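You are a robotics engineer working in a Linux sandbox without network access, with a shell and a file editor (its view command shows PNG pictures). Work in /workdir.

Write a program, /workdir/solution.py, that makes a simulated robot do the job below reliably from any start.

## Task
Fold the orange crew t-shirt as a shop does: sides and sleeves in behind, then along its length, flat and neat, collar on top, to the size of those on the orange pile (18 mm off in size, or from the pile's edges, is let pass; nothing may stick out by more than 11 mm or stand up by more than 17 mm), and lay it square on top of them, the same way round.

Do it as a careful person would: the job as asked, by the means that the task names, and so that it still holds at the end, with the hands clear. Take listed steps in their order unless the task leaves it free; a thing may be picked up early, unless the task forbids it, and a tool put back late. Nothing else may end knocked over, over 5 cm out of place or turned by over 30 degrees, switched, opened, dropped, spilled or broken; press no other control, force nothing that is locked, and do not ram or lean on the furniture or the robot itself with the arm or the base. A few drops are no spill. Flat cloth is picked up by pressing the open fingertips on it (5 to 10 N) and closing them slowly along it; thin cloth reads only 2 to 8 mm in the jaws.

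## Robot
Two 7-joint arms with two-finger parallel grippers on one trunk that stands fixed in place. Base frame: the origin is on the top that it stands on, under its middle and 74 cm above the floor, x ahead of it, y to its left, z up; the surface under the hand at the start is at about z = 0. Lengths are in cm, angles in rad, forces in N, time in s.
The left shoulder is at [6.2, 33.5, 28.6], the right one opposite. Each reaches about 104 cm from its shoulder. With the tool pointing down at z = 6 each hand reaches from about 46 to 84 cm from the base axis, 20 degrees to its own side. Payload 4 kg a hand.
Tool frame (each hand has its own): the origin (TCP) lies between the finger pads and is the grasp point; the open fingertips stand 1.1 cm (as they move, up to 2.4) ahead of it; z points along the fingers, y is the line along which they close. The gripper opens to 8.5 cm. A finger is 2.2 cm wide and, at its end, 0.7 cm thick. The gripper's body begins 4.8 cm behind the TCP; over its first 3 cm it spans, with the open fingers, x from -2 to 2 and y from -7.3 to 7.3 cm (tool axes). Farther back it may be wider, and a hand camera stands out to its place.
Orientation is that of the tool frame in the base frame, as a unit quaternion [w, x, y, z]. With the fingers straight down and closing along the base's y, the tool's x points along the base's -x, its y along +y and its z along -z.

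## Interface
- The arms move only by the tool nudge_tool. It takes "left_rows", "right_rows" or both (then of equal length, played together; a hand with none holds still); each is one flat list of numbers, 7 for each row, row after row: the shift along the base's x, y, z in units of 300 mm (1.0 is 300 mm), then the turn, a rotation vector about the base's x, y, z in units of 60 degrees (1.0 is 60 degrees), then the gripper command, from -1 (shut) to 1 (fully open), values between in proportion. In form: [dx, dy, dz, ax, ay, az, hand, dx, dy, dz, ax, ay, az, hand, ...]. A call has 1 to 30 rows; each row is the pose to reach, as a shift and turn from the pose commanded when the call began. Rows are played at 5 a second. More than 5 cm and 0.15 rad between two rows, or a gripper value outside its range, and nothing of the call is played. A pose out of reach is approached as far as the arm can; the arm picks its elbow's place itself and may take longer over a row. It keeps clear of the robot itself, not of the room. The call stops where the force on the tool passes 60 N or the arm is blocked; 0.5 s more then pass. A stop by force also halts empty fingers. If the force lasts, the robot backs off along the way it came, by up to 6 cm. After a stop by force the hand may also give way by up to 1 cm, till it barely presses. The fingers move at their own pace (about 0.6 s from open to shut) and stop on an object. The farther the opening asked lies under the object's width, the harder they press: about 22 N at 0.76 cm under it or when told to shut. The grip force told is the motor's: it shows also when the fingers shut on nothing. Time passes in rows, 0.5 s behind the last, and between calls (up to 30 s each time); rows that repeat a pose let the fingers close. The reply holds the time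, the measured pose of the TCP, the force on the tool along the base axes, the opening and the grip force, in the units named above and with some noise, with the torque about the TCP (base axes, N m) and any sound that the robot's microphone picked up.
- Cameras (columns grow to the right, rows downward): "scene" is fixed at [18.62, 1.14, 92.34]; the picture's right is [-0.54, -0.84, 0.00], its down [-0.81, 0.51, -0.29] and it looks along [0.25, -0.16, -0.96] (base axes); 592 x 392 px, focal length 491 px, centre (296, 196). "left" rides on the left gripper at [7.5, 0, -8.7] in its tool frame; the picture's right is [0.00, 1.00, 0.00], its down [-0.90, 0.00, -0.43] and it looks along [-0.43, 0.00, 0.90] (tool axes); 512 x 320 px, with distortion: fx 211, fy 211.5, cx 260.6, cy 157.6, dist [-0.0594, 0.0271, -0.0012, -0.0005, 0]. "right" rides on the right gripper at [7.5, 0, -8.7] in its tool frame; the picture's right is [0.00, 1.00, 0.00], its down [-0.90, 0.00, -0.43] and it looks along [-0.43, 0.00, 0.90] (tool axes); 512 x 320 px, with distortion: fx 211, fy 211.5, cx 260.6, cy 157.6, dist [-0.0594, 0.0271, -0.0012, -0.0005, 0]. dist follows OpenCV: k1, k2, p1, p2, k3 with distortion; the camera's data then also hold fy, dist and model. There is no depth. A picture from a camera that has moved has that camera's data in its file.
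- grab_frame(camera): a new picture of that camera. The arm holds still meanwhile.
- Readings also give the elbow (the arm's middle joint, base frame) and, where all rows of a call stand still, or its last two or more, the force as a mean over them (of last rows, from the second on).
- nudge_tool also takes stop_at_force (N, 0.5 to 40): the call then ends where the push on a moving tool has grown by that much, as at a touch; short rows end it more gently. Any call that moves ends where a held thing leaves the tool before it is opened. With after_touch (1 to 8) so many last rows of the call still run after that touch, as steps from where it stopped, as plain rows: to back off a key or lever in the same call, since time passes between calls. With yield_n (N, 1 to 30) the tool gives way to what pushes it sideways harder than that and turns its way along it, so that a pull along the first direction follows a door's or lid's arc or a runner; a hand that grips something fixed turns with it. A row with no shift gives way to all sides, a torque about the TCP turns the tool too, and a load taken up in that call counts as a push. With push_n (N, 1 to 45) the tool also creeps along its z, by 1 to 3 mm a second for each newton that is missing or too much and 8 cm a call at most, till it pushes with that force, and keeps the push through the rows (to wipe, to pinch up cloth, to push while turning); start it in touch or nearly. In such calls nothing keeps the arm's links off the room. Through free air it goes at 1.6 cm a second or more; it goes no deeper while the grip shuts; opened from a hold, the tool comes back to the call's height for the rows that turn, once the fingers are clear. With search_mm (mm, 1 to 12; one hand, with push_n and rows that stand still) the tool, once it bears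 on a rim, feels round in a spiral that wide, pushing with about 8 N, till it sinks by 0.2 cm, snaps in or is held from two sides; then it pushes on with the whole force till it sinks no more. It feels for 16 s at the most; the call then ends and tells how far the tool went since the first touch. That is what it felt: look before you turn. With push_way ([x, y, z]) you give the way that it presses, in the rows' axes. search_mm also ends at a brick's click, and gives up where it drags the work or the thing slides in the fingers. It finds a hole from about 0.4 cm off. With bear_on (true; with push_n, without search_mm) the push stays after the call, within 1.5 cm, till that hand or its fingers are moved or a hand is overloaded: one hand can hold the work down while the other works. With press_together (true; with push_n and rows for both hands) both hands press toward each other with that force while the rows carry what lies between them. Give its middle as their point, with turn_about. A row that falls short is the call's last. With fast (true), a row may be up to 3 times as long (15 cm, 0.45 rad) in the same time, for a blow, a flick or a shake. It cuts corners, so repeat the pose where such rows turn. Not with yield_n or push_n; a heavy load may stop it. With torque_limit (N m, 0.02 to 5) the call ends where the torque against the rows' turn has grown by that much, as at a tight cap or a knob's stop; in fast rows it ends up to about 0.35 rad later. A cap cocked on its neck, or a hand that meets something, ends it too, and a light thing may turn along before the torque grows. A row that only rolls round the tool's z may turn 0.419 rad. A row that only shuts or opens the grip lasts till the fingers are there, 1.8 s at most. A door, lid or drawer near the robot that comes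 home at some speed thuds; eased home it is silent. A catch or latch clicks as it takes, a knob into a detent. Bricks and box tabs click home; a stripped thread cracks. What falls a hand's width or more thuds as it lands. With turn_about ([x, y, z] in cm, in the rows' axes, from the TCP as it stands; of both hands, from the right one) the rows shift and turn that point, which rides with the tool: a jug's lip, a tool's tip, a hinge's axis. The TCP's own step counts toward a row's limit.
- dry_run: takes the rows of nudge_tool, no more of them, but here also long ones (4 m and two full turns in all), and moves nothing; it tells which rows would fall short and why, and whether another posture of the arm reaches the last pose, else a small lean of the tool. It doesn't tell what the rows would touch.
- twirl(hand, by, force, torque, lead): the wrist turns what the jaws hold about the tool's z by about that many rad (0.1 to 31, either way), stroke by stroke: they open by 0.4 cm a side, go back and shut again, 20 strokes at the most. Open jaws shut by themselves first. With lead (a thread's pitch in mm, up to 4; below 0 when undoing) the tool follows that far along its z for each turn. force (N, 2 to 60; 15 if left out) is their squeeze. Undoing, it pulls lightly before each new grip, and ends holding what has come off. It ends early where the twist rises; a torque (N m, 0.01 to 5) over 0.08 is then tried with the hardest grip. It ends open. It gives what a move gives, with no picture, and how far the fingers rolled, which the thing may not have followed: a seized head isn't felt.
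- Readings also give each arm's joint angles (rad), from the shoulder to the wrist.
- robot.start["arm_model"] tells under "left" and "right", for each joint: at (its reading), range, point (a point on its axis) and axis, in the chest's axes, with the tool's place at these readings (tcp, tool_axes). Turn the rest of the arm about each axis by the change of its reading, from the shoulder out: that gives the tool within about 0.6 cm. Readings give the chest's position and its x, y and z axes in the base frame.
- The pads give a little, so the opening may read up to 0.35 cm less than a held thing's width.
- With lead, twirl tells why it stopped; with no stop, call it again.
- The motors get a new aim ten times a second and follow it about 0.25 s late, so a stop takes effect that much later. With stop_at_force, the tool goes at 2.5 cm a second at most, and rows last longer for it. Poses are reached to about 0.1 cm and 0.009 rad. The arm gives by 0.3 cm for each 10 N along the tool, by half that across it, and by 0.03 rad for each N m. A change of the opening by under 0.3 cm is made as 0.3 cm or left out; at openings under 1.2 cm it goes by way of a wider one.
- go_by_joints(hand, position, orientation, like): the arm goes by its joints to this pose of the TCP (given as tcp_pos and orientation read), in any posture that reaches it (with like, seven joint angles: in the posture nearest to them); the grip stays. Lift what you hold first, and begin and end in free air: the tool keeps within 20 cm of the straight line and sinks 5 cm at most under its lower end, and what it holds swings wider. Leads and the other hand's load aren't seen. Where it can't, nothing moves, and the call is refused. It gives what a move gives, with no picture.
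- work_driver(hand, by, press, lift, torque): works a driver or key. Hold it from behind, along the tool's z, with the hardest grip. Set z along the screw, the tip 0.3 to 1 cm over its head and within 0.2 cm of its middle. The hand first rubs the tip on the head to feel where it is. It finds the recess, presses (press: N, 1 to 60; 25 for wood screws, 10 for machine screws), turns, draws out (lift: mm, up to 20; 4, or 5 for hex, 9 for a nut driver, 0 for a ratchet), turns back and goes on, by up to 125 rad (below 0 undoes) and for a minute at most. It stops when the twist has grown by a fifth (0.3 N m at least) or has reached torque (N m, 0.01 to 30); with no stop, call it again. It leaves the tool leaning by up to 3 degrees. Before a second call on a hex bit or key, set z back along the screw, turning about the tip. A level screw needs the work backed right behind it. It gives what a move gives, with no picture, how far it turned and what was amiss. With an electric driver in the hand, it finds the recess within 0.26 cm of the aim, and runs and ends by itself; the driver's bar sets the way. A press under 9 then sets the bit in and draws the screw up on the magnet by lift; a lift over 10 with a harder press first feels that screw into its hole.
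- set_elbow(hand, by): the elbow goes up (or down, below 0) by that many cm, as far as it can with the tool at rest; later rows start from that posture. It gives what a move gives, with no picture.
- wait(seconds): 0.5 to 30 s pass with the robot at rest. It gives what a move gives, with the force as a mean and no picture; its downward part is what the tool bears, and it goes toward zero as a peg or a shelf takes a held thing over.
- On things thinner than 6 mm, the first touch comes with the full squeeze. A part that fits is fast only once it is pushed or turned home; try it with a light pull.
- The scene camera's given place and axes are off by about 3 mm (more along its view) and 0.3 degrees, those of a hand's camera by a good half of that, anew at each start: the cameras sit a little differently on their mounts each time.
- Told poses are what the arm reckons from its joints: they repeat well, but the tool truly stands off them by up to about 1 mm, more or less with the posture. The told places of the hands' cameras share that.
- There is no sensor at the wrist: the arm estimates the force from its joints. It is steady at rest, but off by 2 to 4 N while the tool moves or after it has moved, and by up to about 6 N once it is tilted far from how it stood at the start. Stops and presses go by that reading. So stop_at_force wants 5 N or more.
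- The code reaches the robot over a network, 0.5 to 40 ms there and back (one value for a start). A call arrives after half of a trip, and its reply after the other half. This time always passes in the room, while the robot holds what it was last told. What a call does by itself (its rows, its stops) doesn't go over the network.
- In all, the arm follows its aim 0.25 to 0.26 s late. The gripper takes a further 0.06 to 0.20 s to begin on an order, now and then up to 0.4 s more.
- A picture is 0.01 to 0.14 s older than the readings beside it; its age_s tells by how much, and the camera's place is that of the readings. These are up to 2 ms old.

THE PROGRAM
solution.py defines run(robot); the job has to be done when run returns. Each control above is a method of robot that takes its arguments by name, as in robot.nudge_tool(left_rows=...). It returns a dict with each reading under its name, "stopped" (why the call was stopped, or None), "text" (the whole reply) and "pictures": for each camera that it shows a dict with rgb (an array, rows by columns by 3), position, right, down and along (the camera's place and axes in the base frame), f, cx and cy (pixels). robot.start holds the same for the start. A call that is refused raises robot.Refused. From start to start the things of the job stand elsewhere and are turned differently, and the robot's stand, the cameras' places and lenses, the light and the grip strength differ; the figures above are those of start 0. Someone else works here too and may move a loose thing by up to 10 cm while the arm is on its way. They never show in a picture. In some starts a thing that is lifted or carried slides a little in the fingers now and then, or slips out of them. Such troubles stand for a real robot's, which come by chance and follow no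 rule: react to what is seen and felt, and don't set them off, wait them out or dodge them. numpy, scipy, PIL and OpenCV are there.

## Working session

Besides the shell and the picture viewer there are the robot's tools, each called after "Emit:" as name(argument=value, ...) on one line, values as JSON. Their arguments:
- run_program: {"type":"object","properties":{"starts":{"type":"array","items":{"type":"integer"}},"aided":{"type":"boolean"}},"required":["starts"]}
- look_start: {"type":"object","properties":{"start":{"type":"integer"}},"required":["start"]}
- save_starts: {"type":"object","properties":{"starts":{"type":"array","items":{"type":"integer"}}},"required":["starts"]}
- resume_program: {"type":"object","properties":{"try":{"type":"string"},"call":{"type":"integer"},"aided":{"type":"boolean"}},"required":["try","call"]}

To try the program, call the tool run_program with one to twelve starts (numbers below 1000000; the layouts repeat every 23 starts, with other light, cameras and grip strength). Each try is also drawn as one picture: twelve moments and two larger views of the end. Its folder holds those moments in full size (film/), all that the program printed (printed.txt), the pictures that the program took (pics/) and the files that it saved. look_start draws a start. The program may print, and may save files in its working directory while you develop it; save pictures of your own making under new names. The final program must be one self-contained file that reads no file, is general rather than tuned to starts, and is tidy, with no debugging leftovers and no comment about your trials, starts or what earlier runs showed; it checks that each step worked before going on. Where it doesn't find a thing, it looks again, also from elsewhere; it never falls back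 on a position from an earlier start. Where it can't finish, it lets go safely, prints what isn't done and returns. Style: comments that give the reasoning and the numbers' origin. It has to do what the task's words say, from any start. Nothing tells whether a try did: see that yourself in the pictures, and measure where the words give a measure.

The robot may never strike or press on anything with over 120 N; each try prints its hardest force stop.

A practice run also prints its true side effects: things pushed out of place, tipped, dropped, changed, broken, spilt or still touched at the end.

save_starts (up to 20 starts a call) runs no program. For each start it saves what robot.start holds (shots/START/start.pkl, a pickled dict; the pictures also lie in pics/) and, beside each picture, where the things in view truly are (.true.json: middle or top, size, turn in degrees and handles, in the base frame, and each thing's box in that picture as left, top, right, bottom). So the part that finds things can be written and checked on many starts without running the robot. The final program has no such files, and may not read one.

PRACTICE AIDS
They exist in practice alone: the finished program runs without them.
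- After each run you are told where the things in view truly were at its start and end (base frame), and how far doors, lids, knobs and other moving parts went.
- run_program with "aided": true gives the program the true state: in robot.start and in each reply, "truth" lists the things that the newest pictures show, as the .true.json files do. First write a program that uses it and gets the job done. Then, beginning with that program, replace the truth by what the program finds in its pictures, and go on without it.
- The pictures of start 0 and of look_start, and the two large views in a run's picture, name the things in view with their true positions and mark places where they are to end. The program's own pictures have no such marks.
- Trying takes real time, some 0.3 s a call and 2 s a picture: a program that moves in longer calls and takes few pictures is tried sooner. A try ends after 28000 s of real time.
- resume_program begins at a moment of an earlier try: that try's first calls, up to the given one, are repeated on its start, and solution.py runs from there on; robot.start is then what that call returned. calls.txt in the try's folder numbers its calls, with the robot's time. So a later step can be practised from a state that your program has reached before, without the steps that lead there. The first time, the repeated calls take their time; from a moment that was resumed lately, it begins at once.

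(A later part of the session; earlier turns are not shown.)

```bash
cd /workdir && cat src/c_see.py src/d_bench.py
```

```text
# -------------------------------------------------------------------- seeing

CELL = 0.25                         # cm for each cell of a top view

# The log of red over green does not change with shade. Over the bare top's, the
# cloth's is higher by 0.43 and the floor's by up to 0.18; the print's is lower.
CLOTH_RED = 0.43

# Where a hand's own open fingers show in its camera (pixels), with a margin.
OWN_FINGERS = np.array([(0, 262), (45, 243), (118, 228), (160, 182), (196, 182), (198, 228),
                        (180, 290), (342, 290), (324, 228), (326, 182), (362, 182), (404, 228),
                        (477, 243), (512, 256), (512, 320), (0, 320)])


class Picture:
    """A camera's picture, with the parts that show the robot masked out."""

    def __init__(self, data, camera, spheres):
        self.data, self.camera, self.rgb = data, camera, data["rgb"]
        self.eye = np.array(data["position"], float)
        logs = np.log(cv2.GaussianBlur(self.rgb.astype(np.float32), (0, 0), 0.7) + 4)
        self.redness = logs[..., 0] - logs[..., 1]
        self.yellowness = logs[..., 1] - logs[..., 2]
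        self.clear = np.ones(self.redness.shape, np.uint8)
        if camera in HANDS:
            cv2.fillPoly(self.clear, [OWN_FINGERS], 0)
        ball = unit([v for v in itertools.product((-1, 0, 1), repeat=3) if any(v)])
        for hand, centres in spheres.items():
            count = len(ARM_RADII) if hand == camera else len(RADII)
            for i in range(count):
                pair = [i, max(i - 1, 0)] if i < len(ARM_RADII) else [i]
                self.clear[self.covered(np.concatenate([centres[k] + ball * (RADII[k] + 1.2) for k in pair]))] = 0

    def covered(self, points):
        """The pixels that the hull of some points covers."""
        u, v = self.project(points)
        pixels, mask = np.c_[u, v][u > -9000], np.zeros(self.clear.shape, np.uint8)
        if len(pixels) > 2:
            cv2.fillConvexPoly(mask, cv2.convexHull(np.round(pixels).astype(np.int32)), 1)
        return mask > 0

    def project(self, points):
        """Pixel columns and rows of points; far outside for those not in front."""
        c = self.data
        d = np.asarray(points, float) - self.eye
        depth = d @ np.array(c["along"])
        x, y = (d @ np.array(c[axis]) / np.maximum(depth, 1e-3) for axis in ("right", "down"))
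        r2 = x * x + y * y
        bad = (depth < 1.0) | (r2 > 4.0)
        k1, k2, p1, p2, k3 = c.get("dist", [0.0] * 5)
        r2 = np.minimum(r2, 4.0)
        k = 1 + r2 * (k1 + r2 * (k2 + r2 * k3))
        u = c["f"] * (x * k + 2 * p1 * x * y + p2 * (r2 + 2 * x * x)) + c["cx"]
        v = c.get("fy", c["f"]) * (y * k + p1 * (r2 + 2 * y * y) + 2 * p2 * x * y) + c["cy"]
        return np.where(bad, -1e4, u).astype(np.float32), np.where(bad, -1e4, v).astype(np.float32)

    def sample(self, points, *layers):
        """Whether a 2-D array of points is seen, and the layers' values there."""
        u, v = self.project(points)
        rows, columns = self.clear.shape
        seen = (u > 1) & (u < columns - 2) & (v > 1) & (v < rows - 2)
        seen &= cv2.remap(self.clear, u, v, cv2.INTER_NEAREST) > 0
        return (seen, *(cv2.remap(layer, u, v, cv2.INTER_LINEAR) for layer in layers))

    def coarseness(self, points):
        """How many cm of a level plane go on one pixel at these points."""
        d = points - self.eye
        return np.abs(d @ np.array(self.data["along"])) ** 1.5 / np.sqrt(np.abs(d[..., 2])) / self.data["f"]


class Grid:
    """Cells on a level plane: rows go along x, columns along y."""

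    def __init__(self, low, high, cell=CELL):
        self.low, self.cell = np.array(low, float), cell
        self.xy = np.stack(np.meshgrid(*(np.arange(a, b, cell) for a, b in zip(low, high)),
                                       indexing="ij"), -1)
        self.shape = self.xy.shape[:2]

    def points(self, z):
        return np.concatenate([self.xy, np.full((*self.shape, 1), z)], -1)

    def read(self, layer, xy, order=1):
        index = (np.asarray(xy) - self.low) / self.cell
        return ndimage.map_coordinates(layer, np.moveaxis(index.reshape(-1, 2), -1, 0), np.float32,
                                       order=order, mode="nearest").reshape(index.shape[:-1])

    def depth(self, mask):
        """Signed distance to a mask's rim in cm, positive inside."""
        inside, outside = (cv2.distanceTransform(m.astype(np.uint8), cv2.DIST_L2, 5) for m in (mask, ~mask))
        return np.clip(np.where(mask, inside - 0.5, 0.5 - outside) * self.cell, -200, 200)

    def disc(self, radius):
        n = 2 * int(round(radius / self.cell)) + 1
        return cv2.getStructuringElement(cv2.MORPH_ELLIPSE, (n, n))

    def morph(self, mask, operation, radius):
        return cv2.morphologyEx(mask.astype(np.uint8), operation, self.disc(radius)) > 0

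    def piece(self, mask, xy):
        """The connected part of a mask that lies nearest to a point."""
        labels = ndimage.label(mask)[0]
        return labels == labels.flat[np.where(mask, norm(self.xy - xy), np.inf).argmin()]

    def outline(self, mask):
        contours = cv2.findContours(mask.astype(np.uint8), cv2.RETR_EXTERNAL, cv2.CHAIN_APPROX_NONE)[0]
        return np.concatenate(contours)[:, 0, ::-1] * self.cell + self.low


class TopView:
    """Pictures laid together on a level plane: which cells are known, which show
    cloth, and how much print. `ignore` gives the corners of a thing to leave out."""

    def __init__(self, pictures, bench, centre, half, z, ignore=None, cell=CELL):
        self.pictures, self.z = pictures, z
        self.grid = grid = Grid(centre - half, centre + half, cell)
        points = grid.points(z)
        reds, coarse = [], []
        for pic in pictures:
            seen, red = pic.sample(points, pic.redness)
            if ignore is not None:
                seen &= pic.sample(points, pic.covered(ignore).astype(np.float32))[1] < 0.5
            reds.append(red - bench.wood_colour(pic)[0])
            # A slanting view is as bad as a coarse one: it shifts whatever stands up.
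            slant = norm(points[..., :2] - pic.eye[:2]) / (pic.eye[2] - z)
            unsure = 0.0 if pic.camera in HANDS else 0.15       # the scene camera is the worse mounted
            coarse.append(np.where(seen, pic.coarseness(points) + 0.25 * slant + unsure, np.inf))
        reds, coarse = np.array(reds), np.array(coarse)
        best = coarse.min(0)
        self.known = np.isfinite(best)
        # Cloth is where all good views show it; that drops the sides of raised folds.
        self.red = np.where(self.known, np.where(coarse <= 1.25 * best, reds, np.inf).min(0), 0.0)
        self.on_top = bench.depth(grid.xy) > 0
        self.orange = grid.morph(self.red > CLOTH_RED * np.where(self.on_top, 0.5, 0.7), cv2.MORPH_OPEN, 0.5)
        # The print makes holes and notches in the orange, none over 2.5 cm wide.
        self.cloth = ndimage.binary_fill_holes(grid.morph(self.orange, cv2.MORPH_CLOSE, 1.3)) & self.known
        sharpest = np.take_along_axis(reds, coarse.argmin(0)[None], 0)[0]
        inner = grid.morph(self.cloth, cv2.MORPH_ERODE, 1.0)
        self.print = np.clip((0.7 - sharpest / CLOTH_RED) / 0.5, 0, 1) * inner


def view_ways(arm, target, height, long_way=None):
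    """Ways (as in Rig.trial) for the hand's camera to have the target in the middle
    of the picture's clear upper part (15 degrees over its axis), from as nearly
    straight above as may be and with `long_way` across the picture."""
    out = arm.outward(target)
    ups = heading(bearing(out) + np.array([0, 30, -30, 60, -60]))
    if long_way is not None:
        ups = heading(bearing(long_way) + np.array([90, -90, 70, -70, 110, -110]))
    ways = []
    for up, back, aside in itertools.product(ups, (0, 8, -8, 16, -16, 26, 38), (0, 10, -10, 20, -20)):
        eye = at(target - out * back + left_of(out) * aside, height)
        sight = unit(at(target) - eye)
        right = unit(np.cross(sight, at(up)))
        z = spin(right, CAMERA_PITCH - 15) @ sight
        r = np.column_stack([np.cross(right, z), right, z])
        skew = 0 if long_way is None else abs(up @ long_way)
        ways.append(((back ** 2 + aside ** 2) / 800 + 0.5 * skew, [(eye - r @ CAMERA_PLACE, r)], None))
    return ways


# ----------------------------------------------------------------- the bench

class Slab:
    """A folded shirt: its middle, the direction from its collar to its fold, its
    length and width, and the height of its top."""

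    def __init__(self, centre, along, size, top):
        self.centre, self.along, self.size, self.top = np.array(centre), np.array(along), np.array(size), top

    def local(self, xy):
        d = np.asarray(xy) - self.centre
        return np.stack([d @ self.along, d @ left_of(self.along)], -1)

    def world(self, uv):
        uv = np.asarray(uv, float)
        return self.centre + uv[..., :1] * self.along + uv[..., 1:] * left_of(self.along)

    def distance(self, xy):
        """How far points lie outside the rectangle; negative inside."""
        d = np.abs(self.local(xy)) - self.size / 2
        return norm(np.maximum(d, 0)) + np.minimum(d.max(-1), 0)

    def corners(self, margin=0.0):
        return self.world(np.array([(1, 1), (1, -1), (-1, -1), (-1, 1)]) * (self.size / 2 + margin))

    def box(self, margin):
        return np.array([at(xy, z) for xy in self.corners(margin) for z in (0.0, self.top)])


class Bench:
    """What is known of the top that the robot stands on: its front edge, the walls
    round it, what stands on it, and the pile."""

    def __init__(self, rig):
        self.rig, self.pile = rig, None
        self.grid = Grid((-50, -100), (120, 130), 1.0)
        self.bare = np.zeros(self.grid.shape, bool)
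        self.seen = np.zeros(self.grid.shape, bool)
        self.steps = []
        self.columns = np.array([arm.shoulder[:2] for arm in rig.arms.values()])
        self.start_spheres = np.concatenate([rig.spheres(h)[0] for h in HANDS])
        self.colours = {}

    def depth(self, xy):
        """Distance in from the front edge."""
        return self.offset - xy @ self.normal

    def wood_colour(self, pic):
        """The bare top's redness and yellowness in a picture; where too little of it
        shows, those last seen by that camera."""
        seen, red, yellow = pic.sample(self.grid.points(0), pic.redness, pic.yellowness)
        seen &= (self.depth(self.grid.xy) > 2) & (self.depth(self.grid.xy) < 65)
        if pic.camera in self.colours:
            known = self.colours[pic.camera]
            seen &= (np.abs(red - known[0]) < 0.15) & (yellow > known[1] - 0.15)
        if seen.sum() > 150:
            self.colours[pic.camera] = np.median(red[seen]), np.median(yellow[seen])
        return self.colours.get(pic.camera, (0.22, 0.34))      # the usual figures for this wood

    def find_edge(self, pictures):
        """The front edge is the longest straight line with the redder floor beyond it."""
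        grid = Grid((-20, -90), (110, 110), 0.5)
        for pic in pictures:
            seen, red = pic.sample(grid.points(0), pic.redness)
            plain = ndimage.binary_erosion(seen & (np.abs(red - np.median(red[seen])) < 0.3), iterations=4)
            slope = np.stack([ndimage.gaussian_filter(red, 1.5, order=o) for o in ((1, 0), (0, 1))], -1) / grid.cell
            steep = plain & (norm(slope) > 0.02)
            self.steps.append(np.c_[grid.xy[steep], slope[steep]])
        steps = np.concatenate(self.steps)
        xy, slope, lines = steps[:, :2], steps[:, 2:], []
        for normal in heading(np.arange(-85, 85, 0.5)):
            votes = np.clip(slope @ normal, -0.08, 0.08) * (np.abs(unit(slope) @ normal) > 0.9)
            bins = np.arange(0, 90, 0.25) + (self.columns @ normal).max()
            tally = ndimage.gaussian_filter1d(np.histogram(xy @ normal, bins, weights=votes)[0], 2)
            lines.append((tally.max(), bins[tally.argmax()] + 0.125, normal))
        _, self.offset, self.normal = max(lines, key=lambda line: line[0])
        self.along = left_of(self.normal)

    def learn(self, pictures):
        """Add pictures to the map of the top."""
        grid = self.grid
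        on_top = self.depth(grid.xy) > 0
        for pic in pictures:
            seen, red, yellow = pic.sample(grid.points(0), pic.redness, pic.yellowness)
            red, yellow = (layer - wood for layer, wood in zip((red, yellow), self.wood_colour(pic)))
            # Walls and things are greyer or bluer than wood; cloth lies on wood.
            cloth = ndimage.binary_fill_holes(grid.morph(seen & (red > 0.1), cv2.MORPH_CLOSE, 2))
            bare = seen & on_top & (((np.abs(red) < 0.1) & (yellow > -0.09)) | cloth)
            self.bare |= grid.morph(bare, cv2.MORPH_OPEN, 2)
            self.seen |= seen & on_top
        # A wall is taken to stand just behind the farthest bare top seen that way, or
        # behind the arms as they stood at first, and 13 cm or more from a shoulder.
        self.rig.walls = []
        taken = grid.morph(self.seen & ~grid.morph(self.bare, cv2.MORPH_CLOSE, 2), cv2.MORPH_OPEN, 2)
        for normal in (-self.normal, self.along, -self.along):
            offset = max(np.sort(grid.xy[self.bare] @ normal)[-40] - 1, (self.columns @ normal).max() + 13,
                         (self.start_spheres[:, :2] @ normal + np.tile(RADII, 2)).max() + 2)
            self.rig.walls.append((normal, offset))
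            taken |= grid.xy @ normal > offset
        for foot in (*self.columns, (0.0, 0.0)):
            taken |= norm(grid.xy - foot) < 6.0
        self.clearance = grid.depth(~taken)

    def clear(self, xy):
        """Distance from whatever stands on the top, the pile apart."""
        return self.grid.read(self.clearance, xy)

    def room(self, xy):
        """Distance from anything that is not bare top."""
        room = np.minimum(self.depth(xy), self.clear(xy))
        return room if self.pile is None else np.minimum(room, self.pile.distance(xy))

    def crowding(self, xy, margin):
        """A price for cloth that lies at xy with less room than `margin`. Lying on
        the pile or hanging over the edge is less bad than meeting a column."""
        price = 2 * short(self.clear(xy), margin) + short(self.depth(xy), margin)
        return (price + np.minimum(short(self.pile.distance(xy), margin), 5)) / 4


# A shirt of the pile as it shows from above, in its own axes: its size, and the
# print's bar and emblem as (from, to, half width).
SLAB_SIZE = np.array([23.6, 21.0])
SLAB_PRINT = ((7.0, 9.3, 6.0, 1.0), (-1.2, 6.1, 3.7, 0.45))


def print_pattern(uv):
    """How much print a folded shirt shows at points of its own."""
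    return sum(share * np.clip(np.minimum(np.minimum(uv[..., 0] - a, b - uv[..., 0]),
                                          half - np.abs(uv[..., 1])) + 0.5, 0, 1)
               for a, b, half, share in SLAB_PRINT)


def find_slab(view, near=None, within=np.inf):
    """The place in a view that looks most like a folded shirt, and how much so
    (1 at best): cloth within the rectangle, none round it, the print in its place."""
    grid, step = view.grid, int(round(1.0 / view.grid.cell))
    cloth, printed = (cv2.blur(layer.astype(np.float32), (step, step))[::step, ::step]
                      for layer in (view.known * (2.0 * view.cloth - 1), view.print))
    xy = grid.xy[::step, ::step]
    kernel = Grid((-20, -20), (21, 21), 1.0).xy
    allowed = np.ones(cloth.shape, bool) if near is None else norm(xy - near) < within
    best = (-np.inf, None)
    for along in heading(np.arange(0, 360, 6)):
        slab = Slab((0, 0), along, SLAB_SIZE, view.z)
        d, pattern = slab.distance(kernel), print_pattern(slab.local(kernel))
        inside, ring = d < -0.5, (d > 0.5) & (d < 3)
        shape = 0.3 * inside / inside.sum() - 0.2 * ring / ring.sum()
        pattern = (pattern - pattern[inside].mean()) * inside
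        score = sum(cv2.filter2D(layer, -1, weights.astype(np.float32), borderType=cv2.BORDER_CONSTANT)
                    for layer, weights in ((cloth, shape), (printed, 0.5 * pattern / (pattern ** 2).sum())))
        k = np.unravel_index(np.where(allowed, score, -np.inf).argmax(), score.shape)
        if score[k] > best[0]:
            best = (score[k], Slab(xy[k], along, SLAB_SIZE, view.z))
    return best[1], best[0]


def fit_slab(view, slab):
    """Fit the rectangle to the cloth's outline: its sides give the direction, and
    the outer tenth of the outline on each side gives that side's place."""
    body = view.grid.morph(view.orange | (slab.distance(view.grid.xy) < -2.5), cv2.MORPH_OPEN, 0.5)
    rim = view.grid.outline(view.grid.piece(body, slab.centre))
    rim = rim[(np.abs(slab.distance(rim)) < 3.5) & (view.grid.read(view.grid.depth(view.known), rim) > 1)]
    slab = Slab(slab.centre, slab.along, slab.size, slab.top)
    for _ in range(3):
        uv = slab.local(rim)
        slopes, bounds = [], np.zeros((2, 2))
        for axis, sign in itertools.product((0, 1), (-1, 1)):
            side = uv[(sign * uv[:, axis] > slab.size[axis] / 2 - 3.5)
                      & (np.abs(uv[:, 1 - axis]) < slab.size[1 - axis] / 2 - 3)]
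            if len(side) < 6 / view.grid.cell:
                bounds[axis, (sign + 1) // 2] = np.nan
                continue
            bounds[axis, (sign + 1) // 2] = sign * (np.percentile(sign * side[:, axis], 90) + view.grid.cell / 2)
            if (axis, sign) != (0, -1):             # the collar's end is not straight
                slopes.append(np.polyfit(side[:, 1 - axis], side[:, axis], 1)[0] * (1 if axis else -1))
        for axis in (0, 1):                         # a hidden side is taken from its opposite
            low, high = bounds[axis]
            if np.isnan(low) or np.isnan(high):
                middle = np.nan_to_num(np.fmax(low + slab.size[axis] / 2, high - slab.size[axis] / 2))
                bounds[axis] = middle + slab.size[axis] * np.array([-0.5, 0.5])
        slab.centre, slab.size = slab.world(bounds.mean(1)), bounds[:, 1] - bounds[:, 0]
        slab.along = turned(slab.along, np.degrees(np.mean(slopes)) if slopes else 0.0)
    return slab


def print_height(pictures, slab):
    """The height at which two pictures from different places agree on the print."""
    uv = Grid((-3, -8), (11, 8)).xy
    heights, agreement = np.arange(1.0, 12.0, 0.2), []
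    for z in heights:
        points = np.concatenate([slab.world(uv), np.full((*uv.shape[:2], 1), z)], -1)
        (seen_a, a), (seen_b, b) = (pic.sample(points, pic.redness) for pic in pictures)
        both = seen_a & seen_b
        agreement.append(np.corrcoef(a[both], b[both])[0, 1] if both.mean() > 0.5 else -1)
    return heights[np.argmax(agreement)], max(agreement)
```

```bash
cd /workdir && cat src/e_shirt.py src/f_hands.py
```

```text
# ----------------------------------------------------------------- the shirt

# The shirt as measured lying flat: u runs from the hem to the collar, v across.
HEM, TIP, NECK = np.array([0.0, 17.7]), np.array([38.4, 26.5]), np.array([47.7, 5.6])
HALF_OUTLINE = np.array([HEM, (31.0, 17.25), (30.8, 21.1), TIP, (43.3, 14.5), NECK, (46.8, 2.5)])
OUTLINE = np.concatenate([HALF_OUTLINE, HALF_OUTLINE[::-1] * [1, -1]])
MIRROR = np.array([1.0, -1.0])
DIAGONAL = norm(TIP - HEM * MIRROR)


def inside(polygon, points):
    """Signed distance of points to a polygon's rim, positive inside."""
    contour = polygon.astype(np.float32)
    return np.array([cv2.pointPolygonTest(contour, (float(x), float(y)), True)
                     for x, y in points.reshape(-1, 2)]).reshape(points.shape[:-1])


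def spread_over(polygon, step=6.0):
    """Points evenly over a polygon, with its corners."""
    points = Grid(polygon.min(0) + 1, polygon.max(0), step).xy.reshape(-1, 2)
    return np.concatenate([points[inside(polygon, points) > 0], polygon])


def behind(points, first, second):
    """Points of the shirt as they lie behind two held ones (on its +v side): along
    the line from the second to the first, from its middle, and back from it."""
    t, d = unit(first - second), points - (first + second) / 2
    return np.stack([d @ t, -d @ left_of(t)], -1)


class Cloth:
    """The shirt in a view: its cells, and those points of its outline that are a
    true edge on the bare top, each with the way that points out of the cloth."""

    def __init__(self, view, bench):
        self.view, grid = view, view.grid
        cloth = view.cloth & (bench.depth(grid.xy) > -4)
        by_pile = bench.pile.distance(grid.xy)
        # Cloth on both sides of the pile may be one piece that lies across it.
        labels, count = ndimage.label(cloth | (~view.known & (by_pile < 5)))
        areas = np.bincount(labels[cloth], minlength=count + 1) * grid.cell ** 2
        self.area = areas.max()
        if self.area < 100:             # even a tight heap covers twice that
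            raise Trouble("the shirt is not in sight")
        self.mask = cloth & (labels == areas.argmax())
        self.mask &= grid.morph(grid.morph(self.mask, cv2.MORPH_OPEN, 1.0), cv2.MORPH_DILATE, 4.0)
        self.centre = grid.xy[self.mask].mean(0)
        self.depth = grid.depth(self.mask)
        self.sure = view.known & (bench.depth(grid.xy) > 0.5)
        self.sure[[0, -1]] = self.sure[:, [0, -1]] = False
        rim = grid.outline(self.mask)
        true_edge = grid.read(grid.depth(self.sure), rim) > 0.7
        cut_off = ~true_edge & (bench.depth(rim) > 2) & (bench.pile.distance(rim) > 5)
        self.unseen = cut_off.sum() * grid.cell
        self.rim = rim[true_edge]
        # Within 5 cm of an edge point: where the cloth's weight lies, and its share,
        # which is a half on a straight edge and less at a corner.
        disc = grid.disc(5.0).astype(np.float32)
        share, *middle = (grid.read(cv2.filter2D((self.mask * layer).astype(np.float32), -1, disc / disc.sum()), self.rim)
                          for layer in (1.0, grid.xy[..., 0], grid.xy[..., 1]))
        self.share = share
        self.out = unit(self.rim - np.column_stack(middle) / share[:, None])
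        self.print_area = (view.print * self.mask).sum() * grid.cell ** 2


# ------------------------------------------------------------ handling cloth

HOVER = 9.0                     # fingertips over the cloth before a pinch


class Hold:
    """A pinch at a point of the cloth's edge, `out` pointing off the cloth.

    Without `across`, one fingertip is set down `bite` inside the edge and stays
    there, while the other sweeps the edge up against it. With it, both are set
    down `bite` inside and close along that direction, raising a small ridge.
    `swings` are turns of the closing line that do as well, `splay` a lean to keep
    two hands apart, `support` the height of what the cloth lies on."""

    def __init__(self, point, out, bite=3.0, opening=5.0, across=None, swings=(0,), splay=(0.0, 0.0), support=0.0):
        self.point, self.out, self.across = np.array(point), unit(out), across
        self.bite, self.opening, self.swings, self.splay, self.support = bite, opening, swings, np.array(splay), support

    def closing(self, swing):
        return turned(self.out if self.across is None else self.across, swing)

    def spots(self, swing):
        """The middle between the fingertips when they touch down, and when shut."""
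        if self.across is not None:
            return (self.point - self.out * self.bite,) * 2
        shut = self.point - self.closing(swing) * (self.bite - 0.2)
        return shut + self.closing(swing) * (self.opening / 2 - 0.2), shut


class Hands:
    """Looking at cloth, pinching it, and laying it down."""

    def __init__(self, robot):
        self.rig = Rig(robot)
        self.bench = Bench(self.rig)

    # Looking

    def pictures_of(self, centre, long_way, height=58.0, apart=12.0):
        """Pictures of a place from both hands, side by side over it; from one, where
        there is no room for both."""
        rig = self.rig
        left = long_way * np.sign(long_way[1] + 1e-6) * apart
        plan = rig.rehearse({h: view_ways(rig.arms[h], centre + side * left, height, long_way)
                             for h, side in zip(HANDS, (1, -1))}, breadth=90)
        if plan is None:
            return [self.picture_of(centre, height, long_way)]
        rig.begin(plan)
        pictures = [rig.picture(h) for h in HANDS]
        self.bench.learn(pictures)
        return pictures

    def picture_of(self, centre, height, long_way=None, offset=None):
        """One hand's picture of a place, from straight above it or `offset` aside."""
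        rig = self.rig

        def ways(i):
            found = view_ways(rig.arms[HANDS[i]], centre, height, long_way)
            if offset is not None:
                found = [(norm((p + r @ CAMERA_PLACE)[:2] - centre - offset) / 15, [(p, r)], None)
                         for _, [(p, r)], _ in found]
            return {HANDS[i]: found}

        i, plan = rig.choose([0.2 * rig.reach(h, centre) for h in HANDS], ways)
        rig.begin(plan)
        picture = rig.picture(HANDS[i])
        self.bench.learn([picture])
        return picture

    # Pinching

    def pinch_ways(self, hand, hold):
        """The ways (as in Rig.trial) in which a hand can take a hold. The tool leans
        only about its closing line, so that both fingertips touch."""
        arm, ways = self.rig.arms[hand], []
        for swing, flip in itertools.product(hold.swings, (1, -1)):
            closing, (spot, _) = hold.closing(swing), hold.spots(swing)
            fingers = spot + np.outer((1, -1), closing) * (hold.opening / 2 + 0.4)
            if hold.support == 0 and self.bench.room(fingers).min() < 0.7:
                continue
            lean = arm.easy_lean(at(spot, hold.support + 2), hold.splay, left_of(closing), 32)
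            r = tool_down(closing * flip, lean)
            p = tips_at(at(spot, hold.support), r, hold.opening)
            ways.append((abs(swing) / 150 + norm(lean - hold.splay) / 150, [(p + UP * HOVER, r), (p, r)], (swing, flip)))
        return ways

    def carry_pose(self, hand, p, closing, wish=(0.0, 0.0), way=None, limit=60):
        """The tool at p, leaning as little off `wish` as the arm's reach allows."""
        arm = self.rig.arms[hand]
        lean = arm.easy_lean(p, np.array(wish)) if way is None else arm.easy_lean(
            p, arm.easy_lean(p, np.array(wish), way, limit), None, 24)
        return p, tool_down(closing, lean)

    def check_edge(self, hand, hold):
        """See from close above that the edge is still where it was, and aim at it anew."""
        picture = self.rig.picture(hand)
        steps = np.arange(-4.5, 4.6, 0.15)
        xy = hold.point + steps[:, None, None] * hold.out + np.linspace(-0.6, 0.6, 5)[:, None] * left_of(hold.out)
        seen, red = picture.sample(np.concatenate([xy, np.full((*xy.shape[:2], 1), 0.6)], -1), picture.redness)
        seen = seen.all(1)
        if seen[np.abs(steps) < 1.5].all():
            cloth = np.median(red, 1) - self.bench.wood_colour(picture)[0] > CLOTH_RED / 2
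            edges = steps[:-1][cloth[:-1] & ~cloth[1:] & seen[:-1] & seen[1:]] + 0.075
            if len(edges) == 0 or np.abs(edges).min() > 3.0:
                raise Trouble("the cloth is no longer where it was seen")
            hold.point = hold.point + hold.out * edges[np.abs(edges).argmin()]

    def pinch(self, plan, holds, check=True):
        """Take the holds (one for each hand of the plan)."""
        rig = self.rig
        rig.begin(plan)
        for h, hold in holds.items():
            if check:
                self.check_edge(h, hold)
        down = {h: tips_at(at(hold.spots(plan.notes[h][0])[0], hold.support), rig.aim[h][1], hold.opening)
                for h, hold in holds.items()}
        rig.move({h: (down[h] + UP * 4, None, holds[h].opening) for h in holds} | {"rows": 3},
                 {h: (down[h] + UP * 1.2,) for h in holds}, {h: (down[h] + UP * 0.15,) for h in holds} | {"rows": 2})
        # The arm gives by 0.4 cm for 10 N: where it stands now is the cloth's level, and
        # 0.25 cm under that presses with 6 N. The tips grow longer as they close.
        rig.move({h: (tips_at(at(hold.spots(plan.notes[h][0])[1], hold.support + rig.pose(h)[0][2] - down[h][2] - 0.3),
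                              rig.aim[h][1], 0.0), None, 0.0) for h, hold in holds.items()} | {"rows": 5})
        self.check_grip(holds)

    def check_grip(self, hands):
        if any(self.rig.opening(h) < 0.12 for h in hands):      # cloth reads 0.2 cm or more
            raise Trouble("the fingers hold no cloth")

    def stretch(self, most, step):
        """Draw the hands apart until the cloth between them is taut: beyond that
        its pull grows by 2 N for each cm."""
        rig, slack = self.rig, np.inf
        way = unit(rig.aim["left"][0] - rig.aim["right"][0])
        while norm(rig.aim["left"][0] - rig.aim["right"][0]) < most:
            rig.move({h: (rig.aim[h][0] + way * side * step / 2,) for h, side in zip(HANDS, (1, -1))})
            pull = (rig.force("right") - rig.force("left")) @ way / 2
            slack = min(slack, pull, 1.0)
            if pull > max(slack, -1.0) + 2.5:
                break
        self.check_grip(HANDS)
        return norm(rig.aim["left"][0] - rig.aim["right"][0])

    def let_go(self, legs):
        """Open a little while drawing off along the first leg, which leaves the cloth
        lying flat; open fully on the way up."""
        rig = self.rig
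        first, *rest = legs
        rig.withdraw({h: (rig.aim[h][0] + (p - rig.aim[h][0]) * 0.25, None, 4.0) for h, (p, r) in first.items()} | {"rows": 3},
                     first, *({h: (*pose, OPEN) for h, pose in leg.items()} for leg in rest))

    # Laying

    def home(self):
        """The roomiest place that both hands reach."""
        xy = self.bench.grid.xy.reshape(-1, 2)
        price = short(self.bench.room(xy), 25) / 10 + sum(self.rig.reach(h, xy) for h in HANDS)
        return xy[(price + np.abs(xy[:, 1]) / 50 + short(xy[:, 0], 15)).argmin()]

    def places(self):
        """Candidates for where a lay ends and which way it draws: two arrays."""
        xy = self.bench.grid.xy[::4, ::4].reshape(-1, 2)
        xy = xy[(self.bench.room(xy) > 1) & (np.minimum(*(self.rig.reach(h, xy) for h in HANDS)) < 2)]
        ways = heading(bearing(self.bench.normal) + np.arange(0, 360, 15))
        return np.repeat(xy, len(ways), 0), np.tile(ways, (len(xy), 1))

    def lay(self, holds, sides, hang, span, judge, extra=7.0, step=1.0, spots=None):
        """Lift the shirt by one hold or two, `span` apart when taut, until it hangs
        free by its length `hang`; then draw it down onto the top so that it trails
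        out flat behind the hands, by `extra` more than it needs.

        It is drawn to the left (side 1) or right (-1) of the line from the second
        hold to the first. judge(put) prices the place, where put(points) tells where
        points given as (along that line, behind it) would lie. Returns that put."""
        rig, bench = self.rig, self.bench
        ends, ways = spots or self.places()
        count = len(ends)
        options = []
        for hands, side in itertools.product(itertools.permutations(HANDS, len(holds)), sides):
            pinches = {h: list({id(way): way for _, way, _, _ in rig.trial(h, found)}.values()) if found else []
                       for h, found in ((h, self.pinch_ways(h, hold)) for h, hold in zip(hands, holds))}
            plan = rig.rehearse(pinches)
            if plan:
                options.append((hands, side, pinches, plan.cost))
        offsets = np.array([0.0] if len(holds) == 1 else [span / 2, -span / 2])

        def placer(i, side):
            def put(points):
                a, b = np.moveaxis(np.asarray(points, float), -1, 0)
                return (ends[i][..., None, :] - side * a[:, None] * left_of(ways[i])[..., None, :]
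                        - b[:, None] * ways[i][..., None, :])
            return put

        def turn_of(i, side):
            return wrap(bearing(-side * left_of(ways[i])) - bearing(holds[0].point - holds[1].point))

        prices, judged = [], {}
        for hands, side, pinches, cost in options:
            put = placer(slice(None), side)
            if side not in judged:
                # While it hangs and trails it must not catch on anything, and it should
                # be over the top, lest it slip and fall to the floor.
                swept = put([(a, b) for a in np.linspace(-span / 2 - 4, span / 2 + 4, 7)
                             for b in np.linspace(0.4, 1, 4) * (hang + extra)])
                judged[side] = (judge(put) + short(bench.clear(swept), 1).mean(1)
                                + short(bench.depth(swept), 0).mean(1) / (2 if span == 0 else 10))
            low, high = put([(a, 0) for a in offsets]), put([(a, hang + extra) for a in offsets])
            # On the way there it hangs under the hands, and must pass the columns.
            start = np.array([hold.point for hold in holds])
            passing = np.concatenate([start + (high - start) * f for f in (0.25, 0.5, 0.75)], 1)
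            if len(holds) == 2:
                passing = (passing[:, ::2, None] + (passing[:, 1::2] - passing[:, ::2])[:, :, None]
                           * np.linspace(0, 1, 5)[:, None]).reshape(count, -1, 2)
            price = cost / 2 + judged[side] + short(norm(passing[:, :, None] - bench.columns).min((1, 2)), 14) / 6
            for k, h in enumerate(hands):
                away = norm(high[:, k] - rig.arms[h].shoulder[:2])
                price += rig.reach(h, low[:, k]) + (short(away, 22) / 12) ** 2 + (short(70, away) / 14) ** 2
            if len(hands) == 2:
                line = unit(low[:, hands.index("left")] - low[:, hands.index("right")])
                price += (short(line[:, 1], 0.3) / 0.6) ** 2 + (turn_of(slice(None), side) / 130) ** 4
            prices.append(price)

        def build(index):
            (hands, side, pinches, _), i = options[index // count], index % count
            put, d, built = placer(i, side), ways[i], {}
            middle = np.mean([hold.point for hold in holds], 0)
            for h, hold, a in zip(hands, holds, offsets):
                arm, built[h] = rig.arms[h], []
                # Until it is stretched the cloth is given 4 cm of slack, or what it had.
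                near = np.sign(a) * min(abs(a) - 2, norm(hold.point - middle) - hold.bite / 2)
                high, midway, low, off = put([(near, hang + extra), (a, 0.42 * hang), (a, 0), (a, -4)])
                if len(holds) == 2:
                    turn = turn_of(i, side)
                    between = (middle + put([(0, hang + extra)])[0]) / 2 + turned(unit(hold.point - middle), turn / 2) * abs(near)
                    turns_at = [0, turn / 2, turn, turn, turn, turn, turn]
                else:
                    between = (hold.point + high) / 2
                    turns_at = [wrap(bearing(arm.outward(xy)) - bearing(arm.outward(hold.point)))
                                for xy in (hold.point, between, high, midway, low, low, low)]
                back = -d * (30 if len(holds) == 2 else 0)
                for price, poses, (swing, flip) in pinches[h]:
                    stops = [(at(hold.spots(swing)[1], 12), hold.splay), (at(between, 0.75 * hang), (0, 0)),
                             (at(high, hang + 4), (0, 0)), (at(midway, 0.5 * hang + 2), back / 2),
                             (at(low, 3.3), back), (at(off, 4.8), back), (at(off, 14), back / 2)]
                    carried = [self.carry_pose(h, p, turned(hold.closing(swing) * flip, t), wish, d if span else None)
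                               for (p, wish), t in zip(stops, turns_at)]
                    carried[0] = (poses[1][0] + UP * 8, poses[1][1])
                    price += short(-carried[4][1][:2, 2] @ d, 0.3 if span else -0.3) / 2
                    built[h].append((price, poses + carried, (swing, flip)))
            return built

        if not options:
            raise Trouble("the arms do not reach the holds")
        index, plan = rig.choose(np.concatenate(prices), build)
        hands, side, *_ = options[index // count]
        put = placer(index % count, side)
        self.note("lay", hands, side, ends[index % count], round(bearing(ways[index % count])), round(plan.cost, 2), np.concatenate(prices)[index], judged[side][index % count], plan)
        self.pinch(plan, dict(zip(hands, holds)))
        rig.move(plan.leg(2), plan.leg(3), plan.leg(4))
        self.check_grip(hands)
        wider = np.zeros(3)
        if len(hands) == 2:
            wider = at(put([(1, 0)])[0] - put([(0, 0)])[0]) * (self.stretch(span + 5, step) - 0.7 - span) / 2
        legs = [{h: (plan.poses[h][k][0] + wider * sign, plan.poses[h][k][1]) for h, sign in zip(hands, (1, -1))}
                for k in range(5, 9)]
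        rig.move(*legs[:2])
        self.check_grip(hands)
        self.let_go(legs[2:])
        return put

    def make_safe(self):
        """After a step went wrong: put down on the top what is still held, open the
        hands and raise them."""
        rig = self.rig
        rig.aim = {h: rig.pose(h) for h in HANDS}
        for h in HANDS:
            if rig.grip[h] < OPEN and rig.opening(h) < 0.12:
                rig.play({h: (rig.aim[h][0] + UP * 2, None, OPEN), "rows": 3})
        holding = [h for h in HANDS if rig.opening(h) < 3.0]
        if holding:
            middle = np.mean([rig.aim[h][0] for h in holding], 0)
            if middle[2] > 12:
                shift = self.home() - middle[:2]
                for z in (middle[2], 9.0):
                    rig.play({h: self.carry_pose(h, at(rig.aim[h][0][:2] + shift, z), rig.aim[h][1][:2, 1]) for h in holding})
                    shift = np.zeros(2)
        for h in HANDS:
            p = rig.aim[h][0]
            if rig.opening(h) < OPEN - 0.5:
                rig.play({h: (p + UP * 0.5, None, OPEN), "rows": 4})
            if p[2] < 15:
                rig.play({h: self.carry_pose(h, at(p, 16), rig.aim[h][1][:2, 1])})

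    def note(self, *words):
        pass
```

```bash
cd /workdir && cat src/g_job.py dev/exp4.py dev/dbg.py dev/dbg2.py dev/mk.sh
```

```text
# ------------------------------------------------------------------- the job

class Job(Hands):
    """The steps from the heap to the pile."""

    # The bench and the pile

    def survey(self):
        """Map the bench and find the pile. Returns where the shirt seems to be."""
        rig, bench = self.rig, self.bench
        spheres = {h: rig.spheres(h)[0] for h in HANDS}
        pictures = [Picture(data, camera, spheres) for camera, data in rig.robot.start["pictures"].items()]
        bench.find_edge(pictures)
        bench.learn(pictures)
        rig.raise_elbows()
        # The middle of the strip that both hands work on, then to its left and right.
        middle = np.array([40.0, 0.0])
        middle -= bench.normal * short(bench.depth(middle), 22)
        for shift in (15, 45, -20):
            place = middle + bench.along * min(shift, rig.walls[1][1] - middle @ bench.along - 25)
            new = self.pictures_of(place, bench.along, 58, 20)
            bench.find_edge(new)
            pictures += new
            view = TopView(pictures, bench, np.array([35.0, 15.0]), np.array([75.0, 105.0]), 3.0, cell=0.5)
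            if self.measure_pile(find_slab(view)[0].centre):
                view = TopView(pictures, bench, np.array([35.0, 15.0]), np.array([75.0, 105.0]), 1.5, bench.pile.box(1.5), 0.5)
                try:
                    return Cloth(view, bench).centre
                except Trouble:
                    return middle
        raise Trouble("the pile was not found")

    def measure_pile(self, near):
        """Look at the pile from close above; at first also from aside, for its height."""
        bench = self.bench
        top = 4.0 if bench.pile is None else bench.pile.top
        for _ in range(2):
            above = self.picture_of(near, 42)
            slab, likeness = find_slab(TopView([above], bench, near, 32, top - 1), near, 15)
            if likeness > 0.7 and norm(slab.centre - near) < 6:
                break
            near = slab.centre
        if likeness < 0.7:
            return False
        if bench.pile is None:
            aside = self.picture_of(slab.centre, 42, offset=-16 * self.rig.arms[above.camera].outward(slab.centre))
            height, agreement = print_height([above, aside], slab)
            top = height + 0.6 if agreement > 0.8 else top      # the print lies in a slight hollow
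        # A folded shirt is widest about 1.7 cm under its top.
        view = TopView([above], bench, slab.centre, 22, top - 1.7)
        slab = fit_slab(view, find_slab(view, slab.centre, 4)[0])
        bench.pile = Slab(slab.centre, slab.along, slab.size, top)
        self.note("pile", slab.centre, bearing(slab.along), slab.size, top, likeness)
        return True

    def see_shirt(self, centre, long_way=None, height=58.0, name=""):
        """Find the whole shirt, looking first at `centre`."""
        bench = self.bench
        long_way = bench.along if long_way is None else long_way
        pictures, cloth = [], None
        elsewhere = iter((35, -35, 70, -70))
        while len(pictures) < 12:
            pictures += self.pictures_of(centre, long_way, height)
            under = TopView(pictures[-2:], bench, bench.pile.centre, 16, bench.pile.top - 1.7, cell=0.5)
            gone = under.known & ~under.cloth & (bench.pile.distance(under.grid.xy) < -2.5)
            if gone.sum() * 0.25 > 25 and np.mean(under.red[gone]) > -0.1:
                self.measure_pile(bench.pile.centre)        # bare top shows there: it was moved
            try:
                cloth = Cloth(TopView(pictures, bench, centre, 55, 0.5, bench.pile.box(1.5)), bench)
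            except Trouble:
                centre = centre + bench.along * next(elsewhere, 0)
                continue
            if (cloth.unseen < 4 and norm(cloth.centre - centre) < 20) or len(pictures) >= 6:
                break
            if len(pictures) >= 4:
                pictures.append(self.rig.picture("scene"))
            centre, long_way = cloth.centre, turned(long_way, 0 if len(pictures) < 4 else 60)
        if cloth is None:
            raise Trouble("the shirt was not found")
        self.show(cloth, name)
        return cloth

    def show(self, *what):
        pass

    # Spreading the shirt

    def price(self, put, area, holds, margin=2.0):
        """For a lay: the cloth's room, and the room and reach at pairs of later holds."""
        xy = put(area)
        price = 4 * self.bench.crowding(xy, margin).mean(1) + (norm(xy.mean(1) - self.home()) / 35) ** 2
        for pair in holds:
            xy = put(pair)
            price += (self.bench.crowding(xy, 7.0).sum(1) + self.rig.reach_pair(xy[:, 0], xy[:, 1])) / len(holds)
        return price

    def corner(self, cloth, merit):
        """A hold at the edge point with the most merit, sharp corners preferred."""
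        merit = merit - 12 * cloth.share - 3 * short(self.bench.room(cloth.rim + cloth.out * 2), 1.5)
        merit -= short(1.5, np.minimum(*(self.rig.reach(h, cloth.rim) for h in HANDS))) * 5
        k = merit.argmax()
        return Hold(cloth.rim[k], cloth.out[k], swings=(0, 35, -35))

    def lay_lane(self, hold):
        """Hung by one point, the shirt's lowest point is a corner: a sleeve's tip or
        the hem's. Lay it out long, so that this corner is the far end."""
        area = [(a, b) for a in (-7, 0, 7) for b in range(0, 58, 7)]
        put = self.lay([hold], (1,), 56, 0, lambda put: self.price(put, area, [[(0, 0), (0, 55)]]), extra=2)
        return put([(0, 0), (0, 55)])

    def lay_diagonal(self, holds):
        """Hung by a hem corner and the opposite sleeve, the shirt falls into two
        halves; the other sleeve's tip hangs lowest, 35 cm, nearer to the hem corner."""
        half = DIAGONAL / 2
        area = spread_over(np.array([(half, -1), (14, 33), (-14, 33), (-half, -1)]))
        later = [[(side * half, 0), (side * 10, 35)] for side in (1, -1)]
        put = self.lay(holds, (1, -1), 34, DIAGONAL - 6, lambda put: self.price(put, area, later), extra=4, step=1.5)
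        return put([(half, 0), (-half, 0), (0, 35)])

    def lay_side(self, tip, hem, sides):
        """Hung by a sleeve and the hem corner under it, the shirt falls open."""
        outline = behind(OUTLINE, TIP, HEM)
        later = [behind(np.array([(45.0, -11.0), (0.0, -11.0)]), TIP, HEM)]
        put = self.lay([tip, hem], sides, 50, norm(TIP - HEM) - 4,
                       lambda put: self.price(put, spread_over(outline), later), extra=3)
        return put(outline)
def body(robot):
    j=Job(robot); c=j.survey(); log('walls',[round(o) for n,o in j.rig.walls])
    cloth=j.see_shirt(c,name='heap')
    ends=j.lay_lane(j.corner(cloth,.3*norm(cloth.rim-cloth.centre)))
    for k in range(2):
        cloth=j.see_shirt(ends.mean(0),unit(ends[0]-ends[1]),name='lane')
        far=j.corner(cloth,norm(cloth.rim-ends[0])); near=j.corner(cloth,norm(cloth.rim-far.point)); log('LEN',norm(far.point-near.point))
        if k==1 or norm(far.point-near.point)>54: break
        ends=j.lay_lane(far)
    P=j.lay_diagonal([far,near])
    t=unit(P[0]-P[1]); back=unit(P[2]-P[:2].mean(0))
    cloth=j.see_shirt(P.mean(0),t,name='diag')
    tip=j.corner(cloth,cloth.rim@back); sg=np.sign((tip.point-P[2])@t); hem=j.corner(cloth,sg*cloth.rim@t)
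    log('SIDE',tip.point,hem.point,norm(tip.point-hem.point))
    O=j.lay_side(tip,hem,(1,-1))
    cloth=j.see_shirt(O.mean(0),name='side')
# development helpers, appended to the program's parts
import os, time, pickle, traceback
def log(*a):
    with open('log.txt','a') as f: print(*a,file=f)
def start_no():
    import re
    return int(re.findall(r'start(\d+)',os.getcwd())[-1])
class Spy:
    def __init__(s,robot):
        s.robot=robot; s.start=robot.start; s.Refused=robot.Refused; s.n=0; s.pics=[]; s.tag=''; s.truth={}; s.last=robot.start; s.t0=time.time()
        s.note(robot.start)
        if 'arm_model' not in s.start:
            log('resumed; keys',list(s.start))
            s.start={**pickle.load(open(f'/workdir/shots/{start_no()%23}/start.pkl','rb')),**s.start}
    def note(s,r):
        for t in r.get('truth',[]) or []:
            if 'crew' in t['name']: s.truth['shirt']=t
            elif 'folded' in t['name'] and t['centre'][2]>2: s.truth['pile']=t
    def __getattr__(s,name):
        f=getattr(s.robot,name)
        def call(**k):
            t=time.time(); s.n+=1
            try: r=f(**k)
            except Exception as e:
                log(f'#{s.n} {name} REFUSED {e}'); raise
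            s.note(r)
            if name=='grab_frame':
                s.pics.append((f'#{s.n} {s.tag}',k['camera'],dict(r['pictures'][k['camera']],joints={h:s.last[h+'_joint angles'] for h in HANDS},truth=dict(s.truth))))
                t=s.truth.get('shirt',{})
                log(f'#{s.n} pic[{len(s.pics)-1}] {k["camera"]} {s.tag}',*[t.get(x) for x in('own_corners','neck','lies_open','top_z')])
            elif 'time' in r:
                s.last=r
                hs=[h for h in HANDS if h+'_rows' in k or k.get('hand')==h] or HANDS
                log(f'#{s.n} {name[:5]} {s.tag} t={r["time"]} real={time.time()-t:.0f}',*[f"{h[0]}:{np.round(r[h+'_tcp_pos'],1).tolist()} F{r[h+'_wrist_force']} o{r[h+'_opening']}" for h in hs],(r['stopped'] or '')[:110])
            return r
        return call
    def save(s):
        pickle.dump(s.pics,open('pics.pkl','wb')); log('END real',round(time.time()-s.t0),'sim',s.last['time'])
_shown=[0]
def show(grid,rgb,name,marks=(),lines=(),box=None):
    im=np.ascontiguousarray(rgb[::-1,::-1].astype('u1')); k=2 if grid.cell>=.2 and im.shape[0]<400 else 1
    im=cv2.resize(im,None,fx=k,fy=k,interpolation=cv2.INTER_CUBIC)
    def px(p):
        i=(np.asarray(p)[:2]-grid.low)/grid.cell
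        return int((grid.shape[1]-.5-i[1])*k),int((grid.shape[0]-.5-i[0])*k)
    for j,l in enumerate(lines): cv2.polylines(im,[np.array([px(p) for p in l])],True,[(0,255,0),(0,255,255),(255,0,255)][j%3],1)
    for j,p in enumerate(marks):
        cv2.circle(im,px(p),3,(0,0,255),-1); cv2.putText(im,str(j),px(p),0,.45,(255,255,255),1)
    _shown[0]+=1
    cv2.imwrite(f'top_{_shown[0]:02d}_{name}.png',im[:,:,::-1])
def variant():
    import fcntl
    with open('/workdir/dev/queue.txt','r+') as f:
        fcntl.flock(f,fcntl.LOCK_EX); L=f.read().split(); f.seek(0); f.truncate(); f.write(' '.join(L[1:]))
    log('variant',L[:1]); return L[0] if L else 'a'
def plan_pic(self,plan,name,poly=None):
    b=self.bench; k=2; g=b.grid; im=np.stack([(b.depth(g.xy)>0)*(90+90*(b.clearance>0))]*3,-1).astype('u1'); im=np.ascontiguousarray(cv2.resize(im,None,fx=k,fy=k)[::-1,::-1])
    px=lambda p:(int((g.shape[1]-.5-(p[1]-g.low[1]))*k),int((g.shape[0]-.5-(p[0]-g.low[0]))*k))
    cv2.fillPoly(im,[np.array([px(p) for p in b.pile.corners()])],(60,120,200))
    if poly is not None: cv2.polylines(im,[np.array([px(p) for p in poly])],True,(0,0,0),1)
    for h,P in plan.poses.items():
        c=(255,0,0) if h=='left' else (0,0,255); cv2.polylines(im,[np.array([px(p) for p,r in P])],False,c,1); cv2.circle(im,px(P[0][0]),4,c,1); cv2.circle(im,px(max(P,key=lambda t:t[0][2])[0]),3,c,-1)
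    _shown[0]+=1; cv2.imwrite(f'plan_{_shown[0]:02d}_{name}.png',im[40:-40,30:-30])
def _note(self,*a):
    if isinstance(a[-1],Plan): plan_pic(self,a[-1],a[0],getattr(self,'poly',None)); a=a[:-1]
    log('NOTE',*[np.round(x,1).tolist() if isinstance(x,(np.ndarray,float)) and np.size(x)>1 else (round(float(x),2) if isinstance(x,float) else x) for x in a],'cpu',round(time.process_time()))
_states=[]
def mosaic(view):
    P=view.grid.points(view.z); rgb=np.zeros((*view.grid.shape,3)); ws=np.zeros(view.grid.shape)+1e-30
    for p in view.pictures:
        seen,c=p.sample(P,p.rgb); w=seen*(unit(p.eye-P)[...,2]/norm(p.eye-P)*50)**12; rgb+=c*w[...,None]; ws+=w
    return rgb/ws[...,None]
def _show(self,cloth,name,lines=(),marks=None):
    v=cloth.view; t=self.rig.robot.truth.get('shirt'); b=self.bench
    c=np.clip(((cloth.centre-v.grid.low)/v.grid.cell).astype(int),0,None); n=int((40 if cloth.area>620 or 'lane' in name else 22)/v.grid.cell); lo=np.maximum(c-n,0); rgb=mosaic(v)[lo[0]:c[0]+n,lo[1]:c[1]+n]
    g=Grid(v.grid.low+lo*v.grid.cell,v.grid.low+(lo+rgb.shape[:2])*v.grid.cell-1e-6,v.grid.cell)
    k=v.grid.read(np.arange(v.known.size).reshape(v.known.shape).astype('f4'),cloth.rim,0).astype(int)
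    full=mosaic(v); full.reshape(-1,3)[k]=(0,255,0); rgb=full[lo[0]:c[0]+n,lo[1]:c[1]+n]
    show(g,rgb,name,(t['own_corners']+[t['neck']] if t else []) if marks is None else marks,[None][:0]+list(lines))
    log('SEE',name,'area',round(cloth.area),'print',round(cloth.print_area),'unseen',cloth.unseen,'centre',np.round(cloth.centre,1))
    spy=self.rig.robot; ids=[[i for i,(_,_,d) in enumerate(spy.pics) if d['rgb'] is p.rgb] for p in v.pictures]
    _states.append(dict(name=name,pics=[i[0] for i in ids if i],centre=(v.grid.xy[0,0]+v.grid.xy[-1,-1])/2,pile=b.pile.__dict__,normal=b.normal,offset=b.offset,clearance=b.clearance,walls=self.rig.walls,colours=dict(b.colours),truth=t,call=spy.n))
    pickle.dump(_states,open('states.pkl','wb')); pickle.dump(spy.pics,open('pics.pkl','wb'))
Job.note=_note; Job.show=_show
def why(g,ways):
    out=[];T={}
    for h,W in ways.items():
        arm=g.arms[h]; best=None
        for price,poses,note in W:
            for sw in SWIVELS:
                q=arm.postures(poses[0][0][None],poses[0][1][None],np.array([sw])); row=[]
                for k,(p,r) in enumerate(poses):
                    p0,r0=poses[max(k-1,0)]; w=(0,'')
                    for f in(.25,.5,.75,1):
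                        goal=p0+(p-p0)*f; q=arm.follow(q,goal[None],(Rotation.from_rotvec(turn_between(r0,r)*f).as_matrix()@r0)[None],3); s=arm.spheres(q)
                        m=np.minimum(q-arm.low,arm.high-q)[0]; wl=g.walls; g.walls=[]; a=g.strain(h,q,s)[0]; g.walls=wl; b=g.strain(h,q,s)[0]-a; j=(short(m,.2)/.15).max()**2
                        c={'j%d'%m.argmin():j,'wall':b,'near':a-j,'miss':3*short(.3,norm(arm.forward(q)[0][0]-goal))}; kk=max(c,key=c.get); w=max(w,(sum(c.values()),kk))
                    row.append(w)
                if best is None or max(row)[0]<max(best)[0]: best=row; P=poses
        out.append(h+' '+' '.join(f'{k}:{v:.1f}{n}@{np.round(P[k][0]).tolist()}' for k,(v,n) in enumerate(best) if v>.7) if best else h+' noway')
    return ' | '.join(out)
_choose=Rig.choose
def _ch(self,prices,build,*a,**k):
    try: return _choose(self,prices,build,*a,**k)
    except Trouble:
        for i in np.argsort(prices)[[0,3,12,40] if len(prices)>40 else [0]]: log('WHY',round(float(prices[i]),2),why(self,build(i)))
        raise
Rig.choose=_ch
#!/bin/bash
# mk.sh exp.py : build a development solution.py
cd /workdir
cat src/[a-y]_*.py dev/dbg.py dev/dbg2.py > solution.py
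for f in "$@"; do cat dev/$f >> solution.py; done
cat >> solution.py <<'X'

def run(robot):
    spy=Spy(robot)
    try: body(spy)
    except Exception: log(traceback.format_exc())
    finally: spy.save()
X
python3 -c "import ast;ast.parse(open('solution.py').read())"
```

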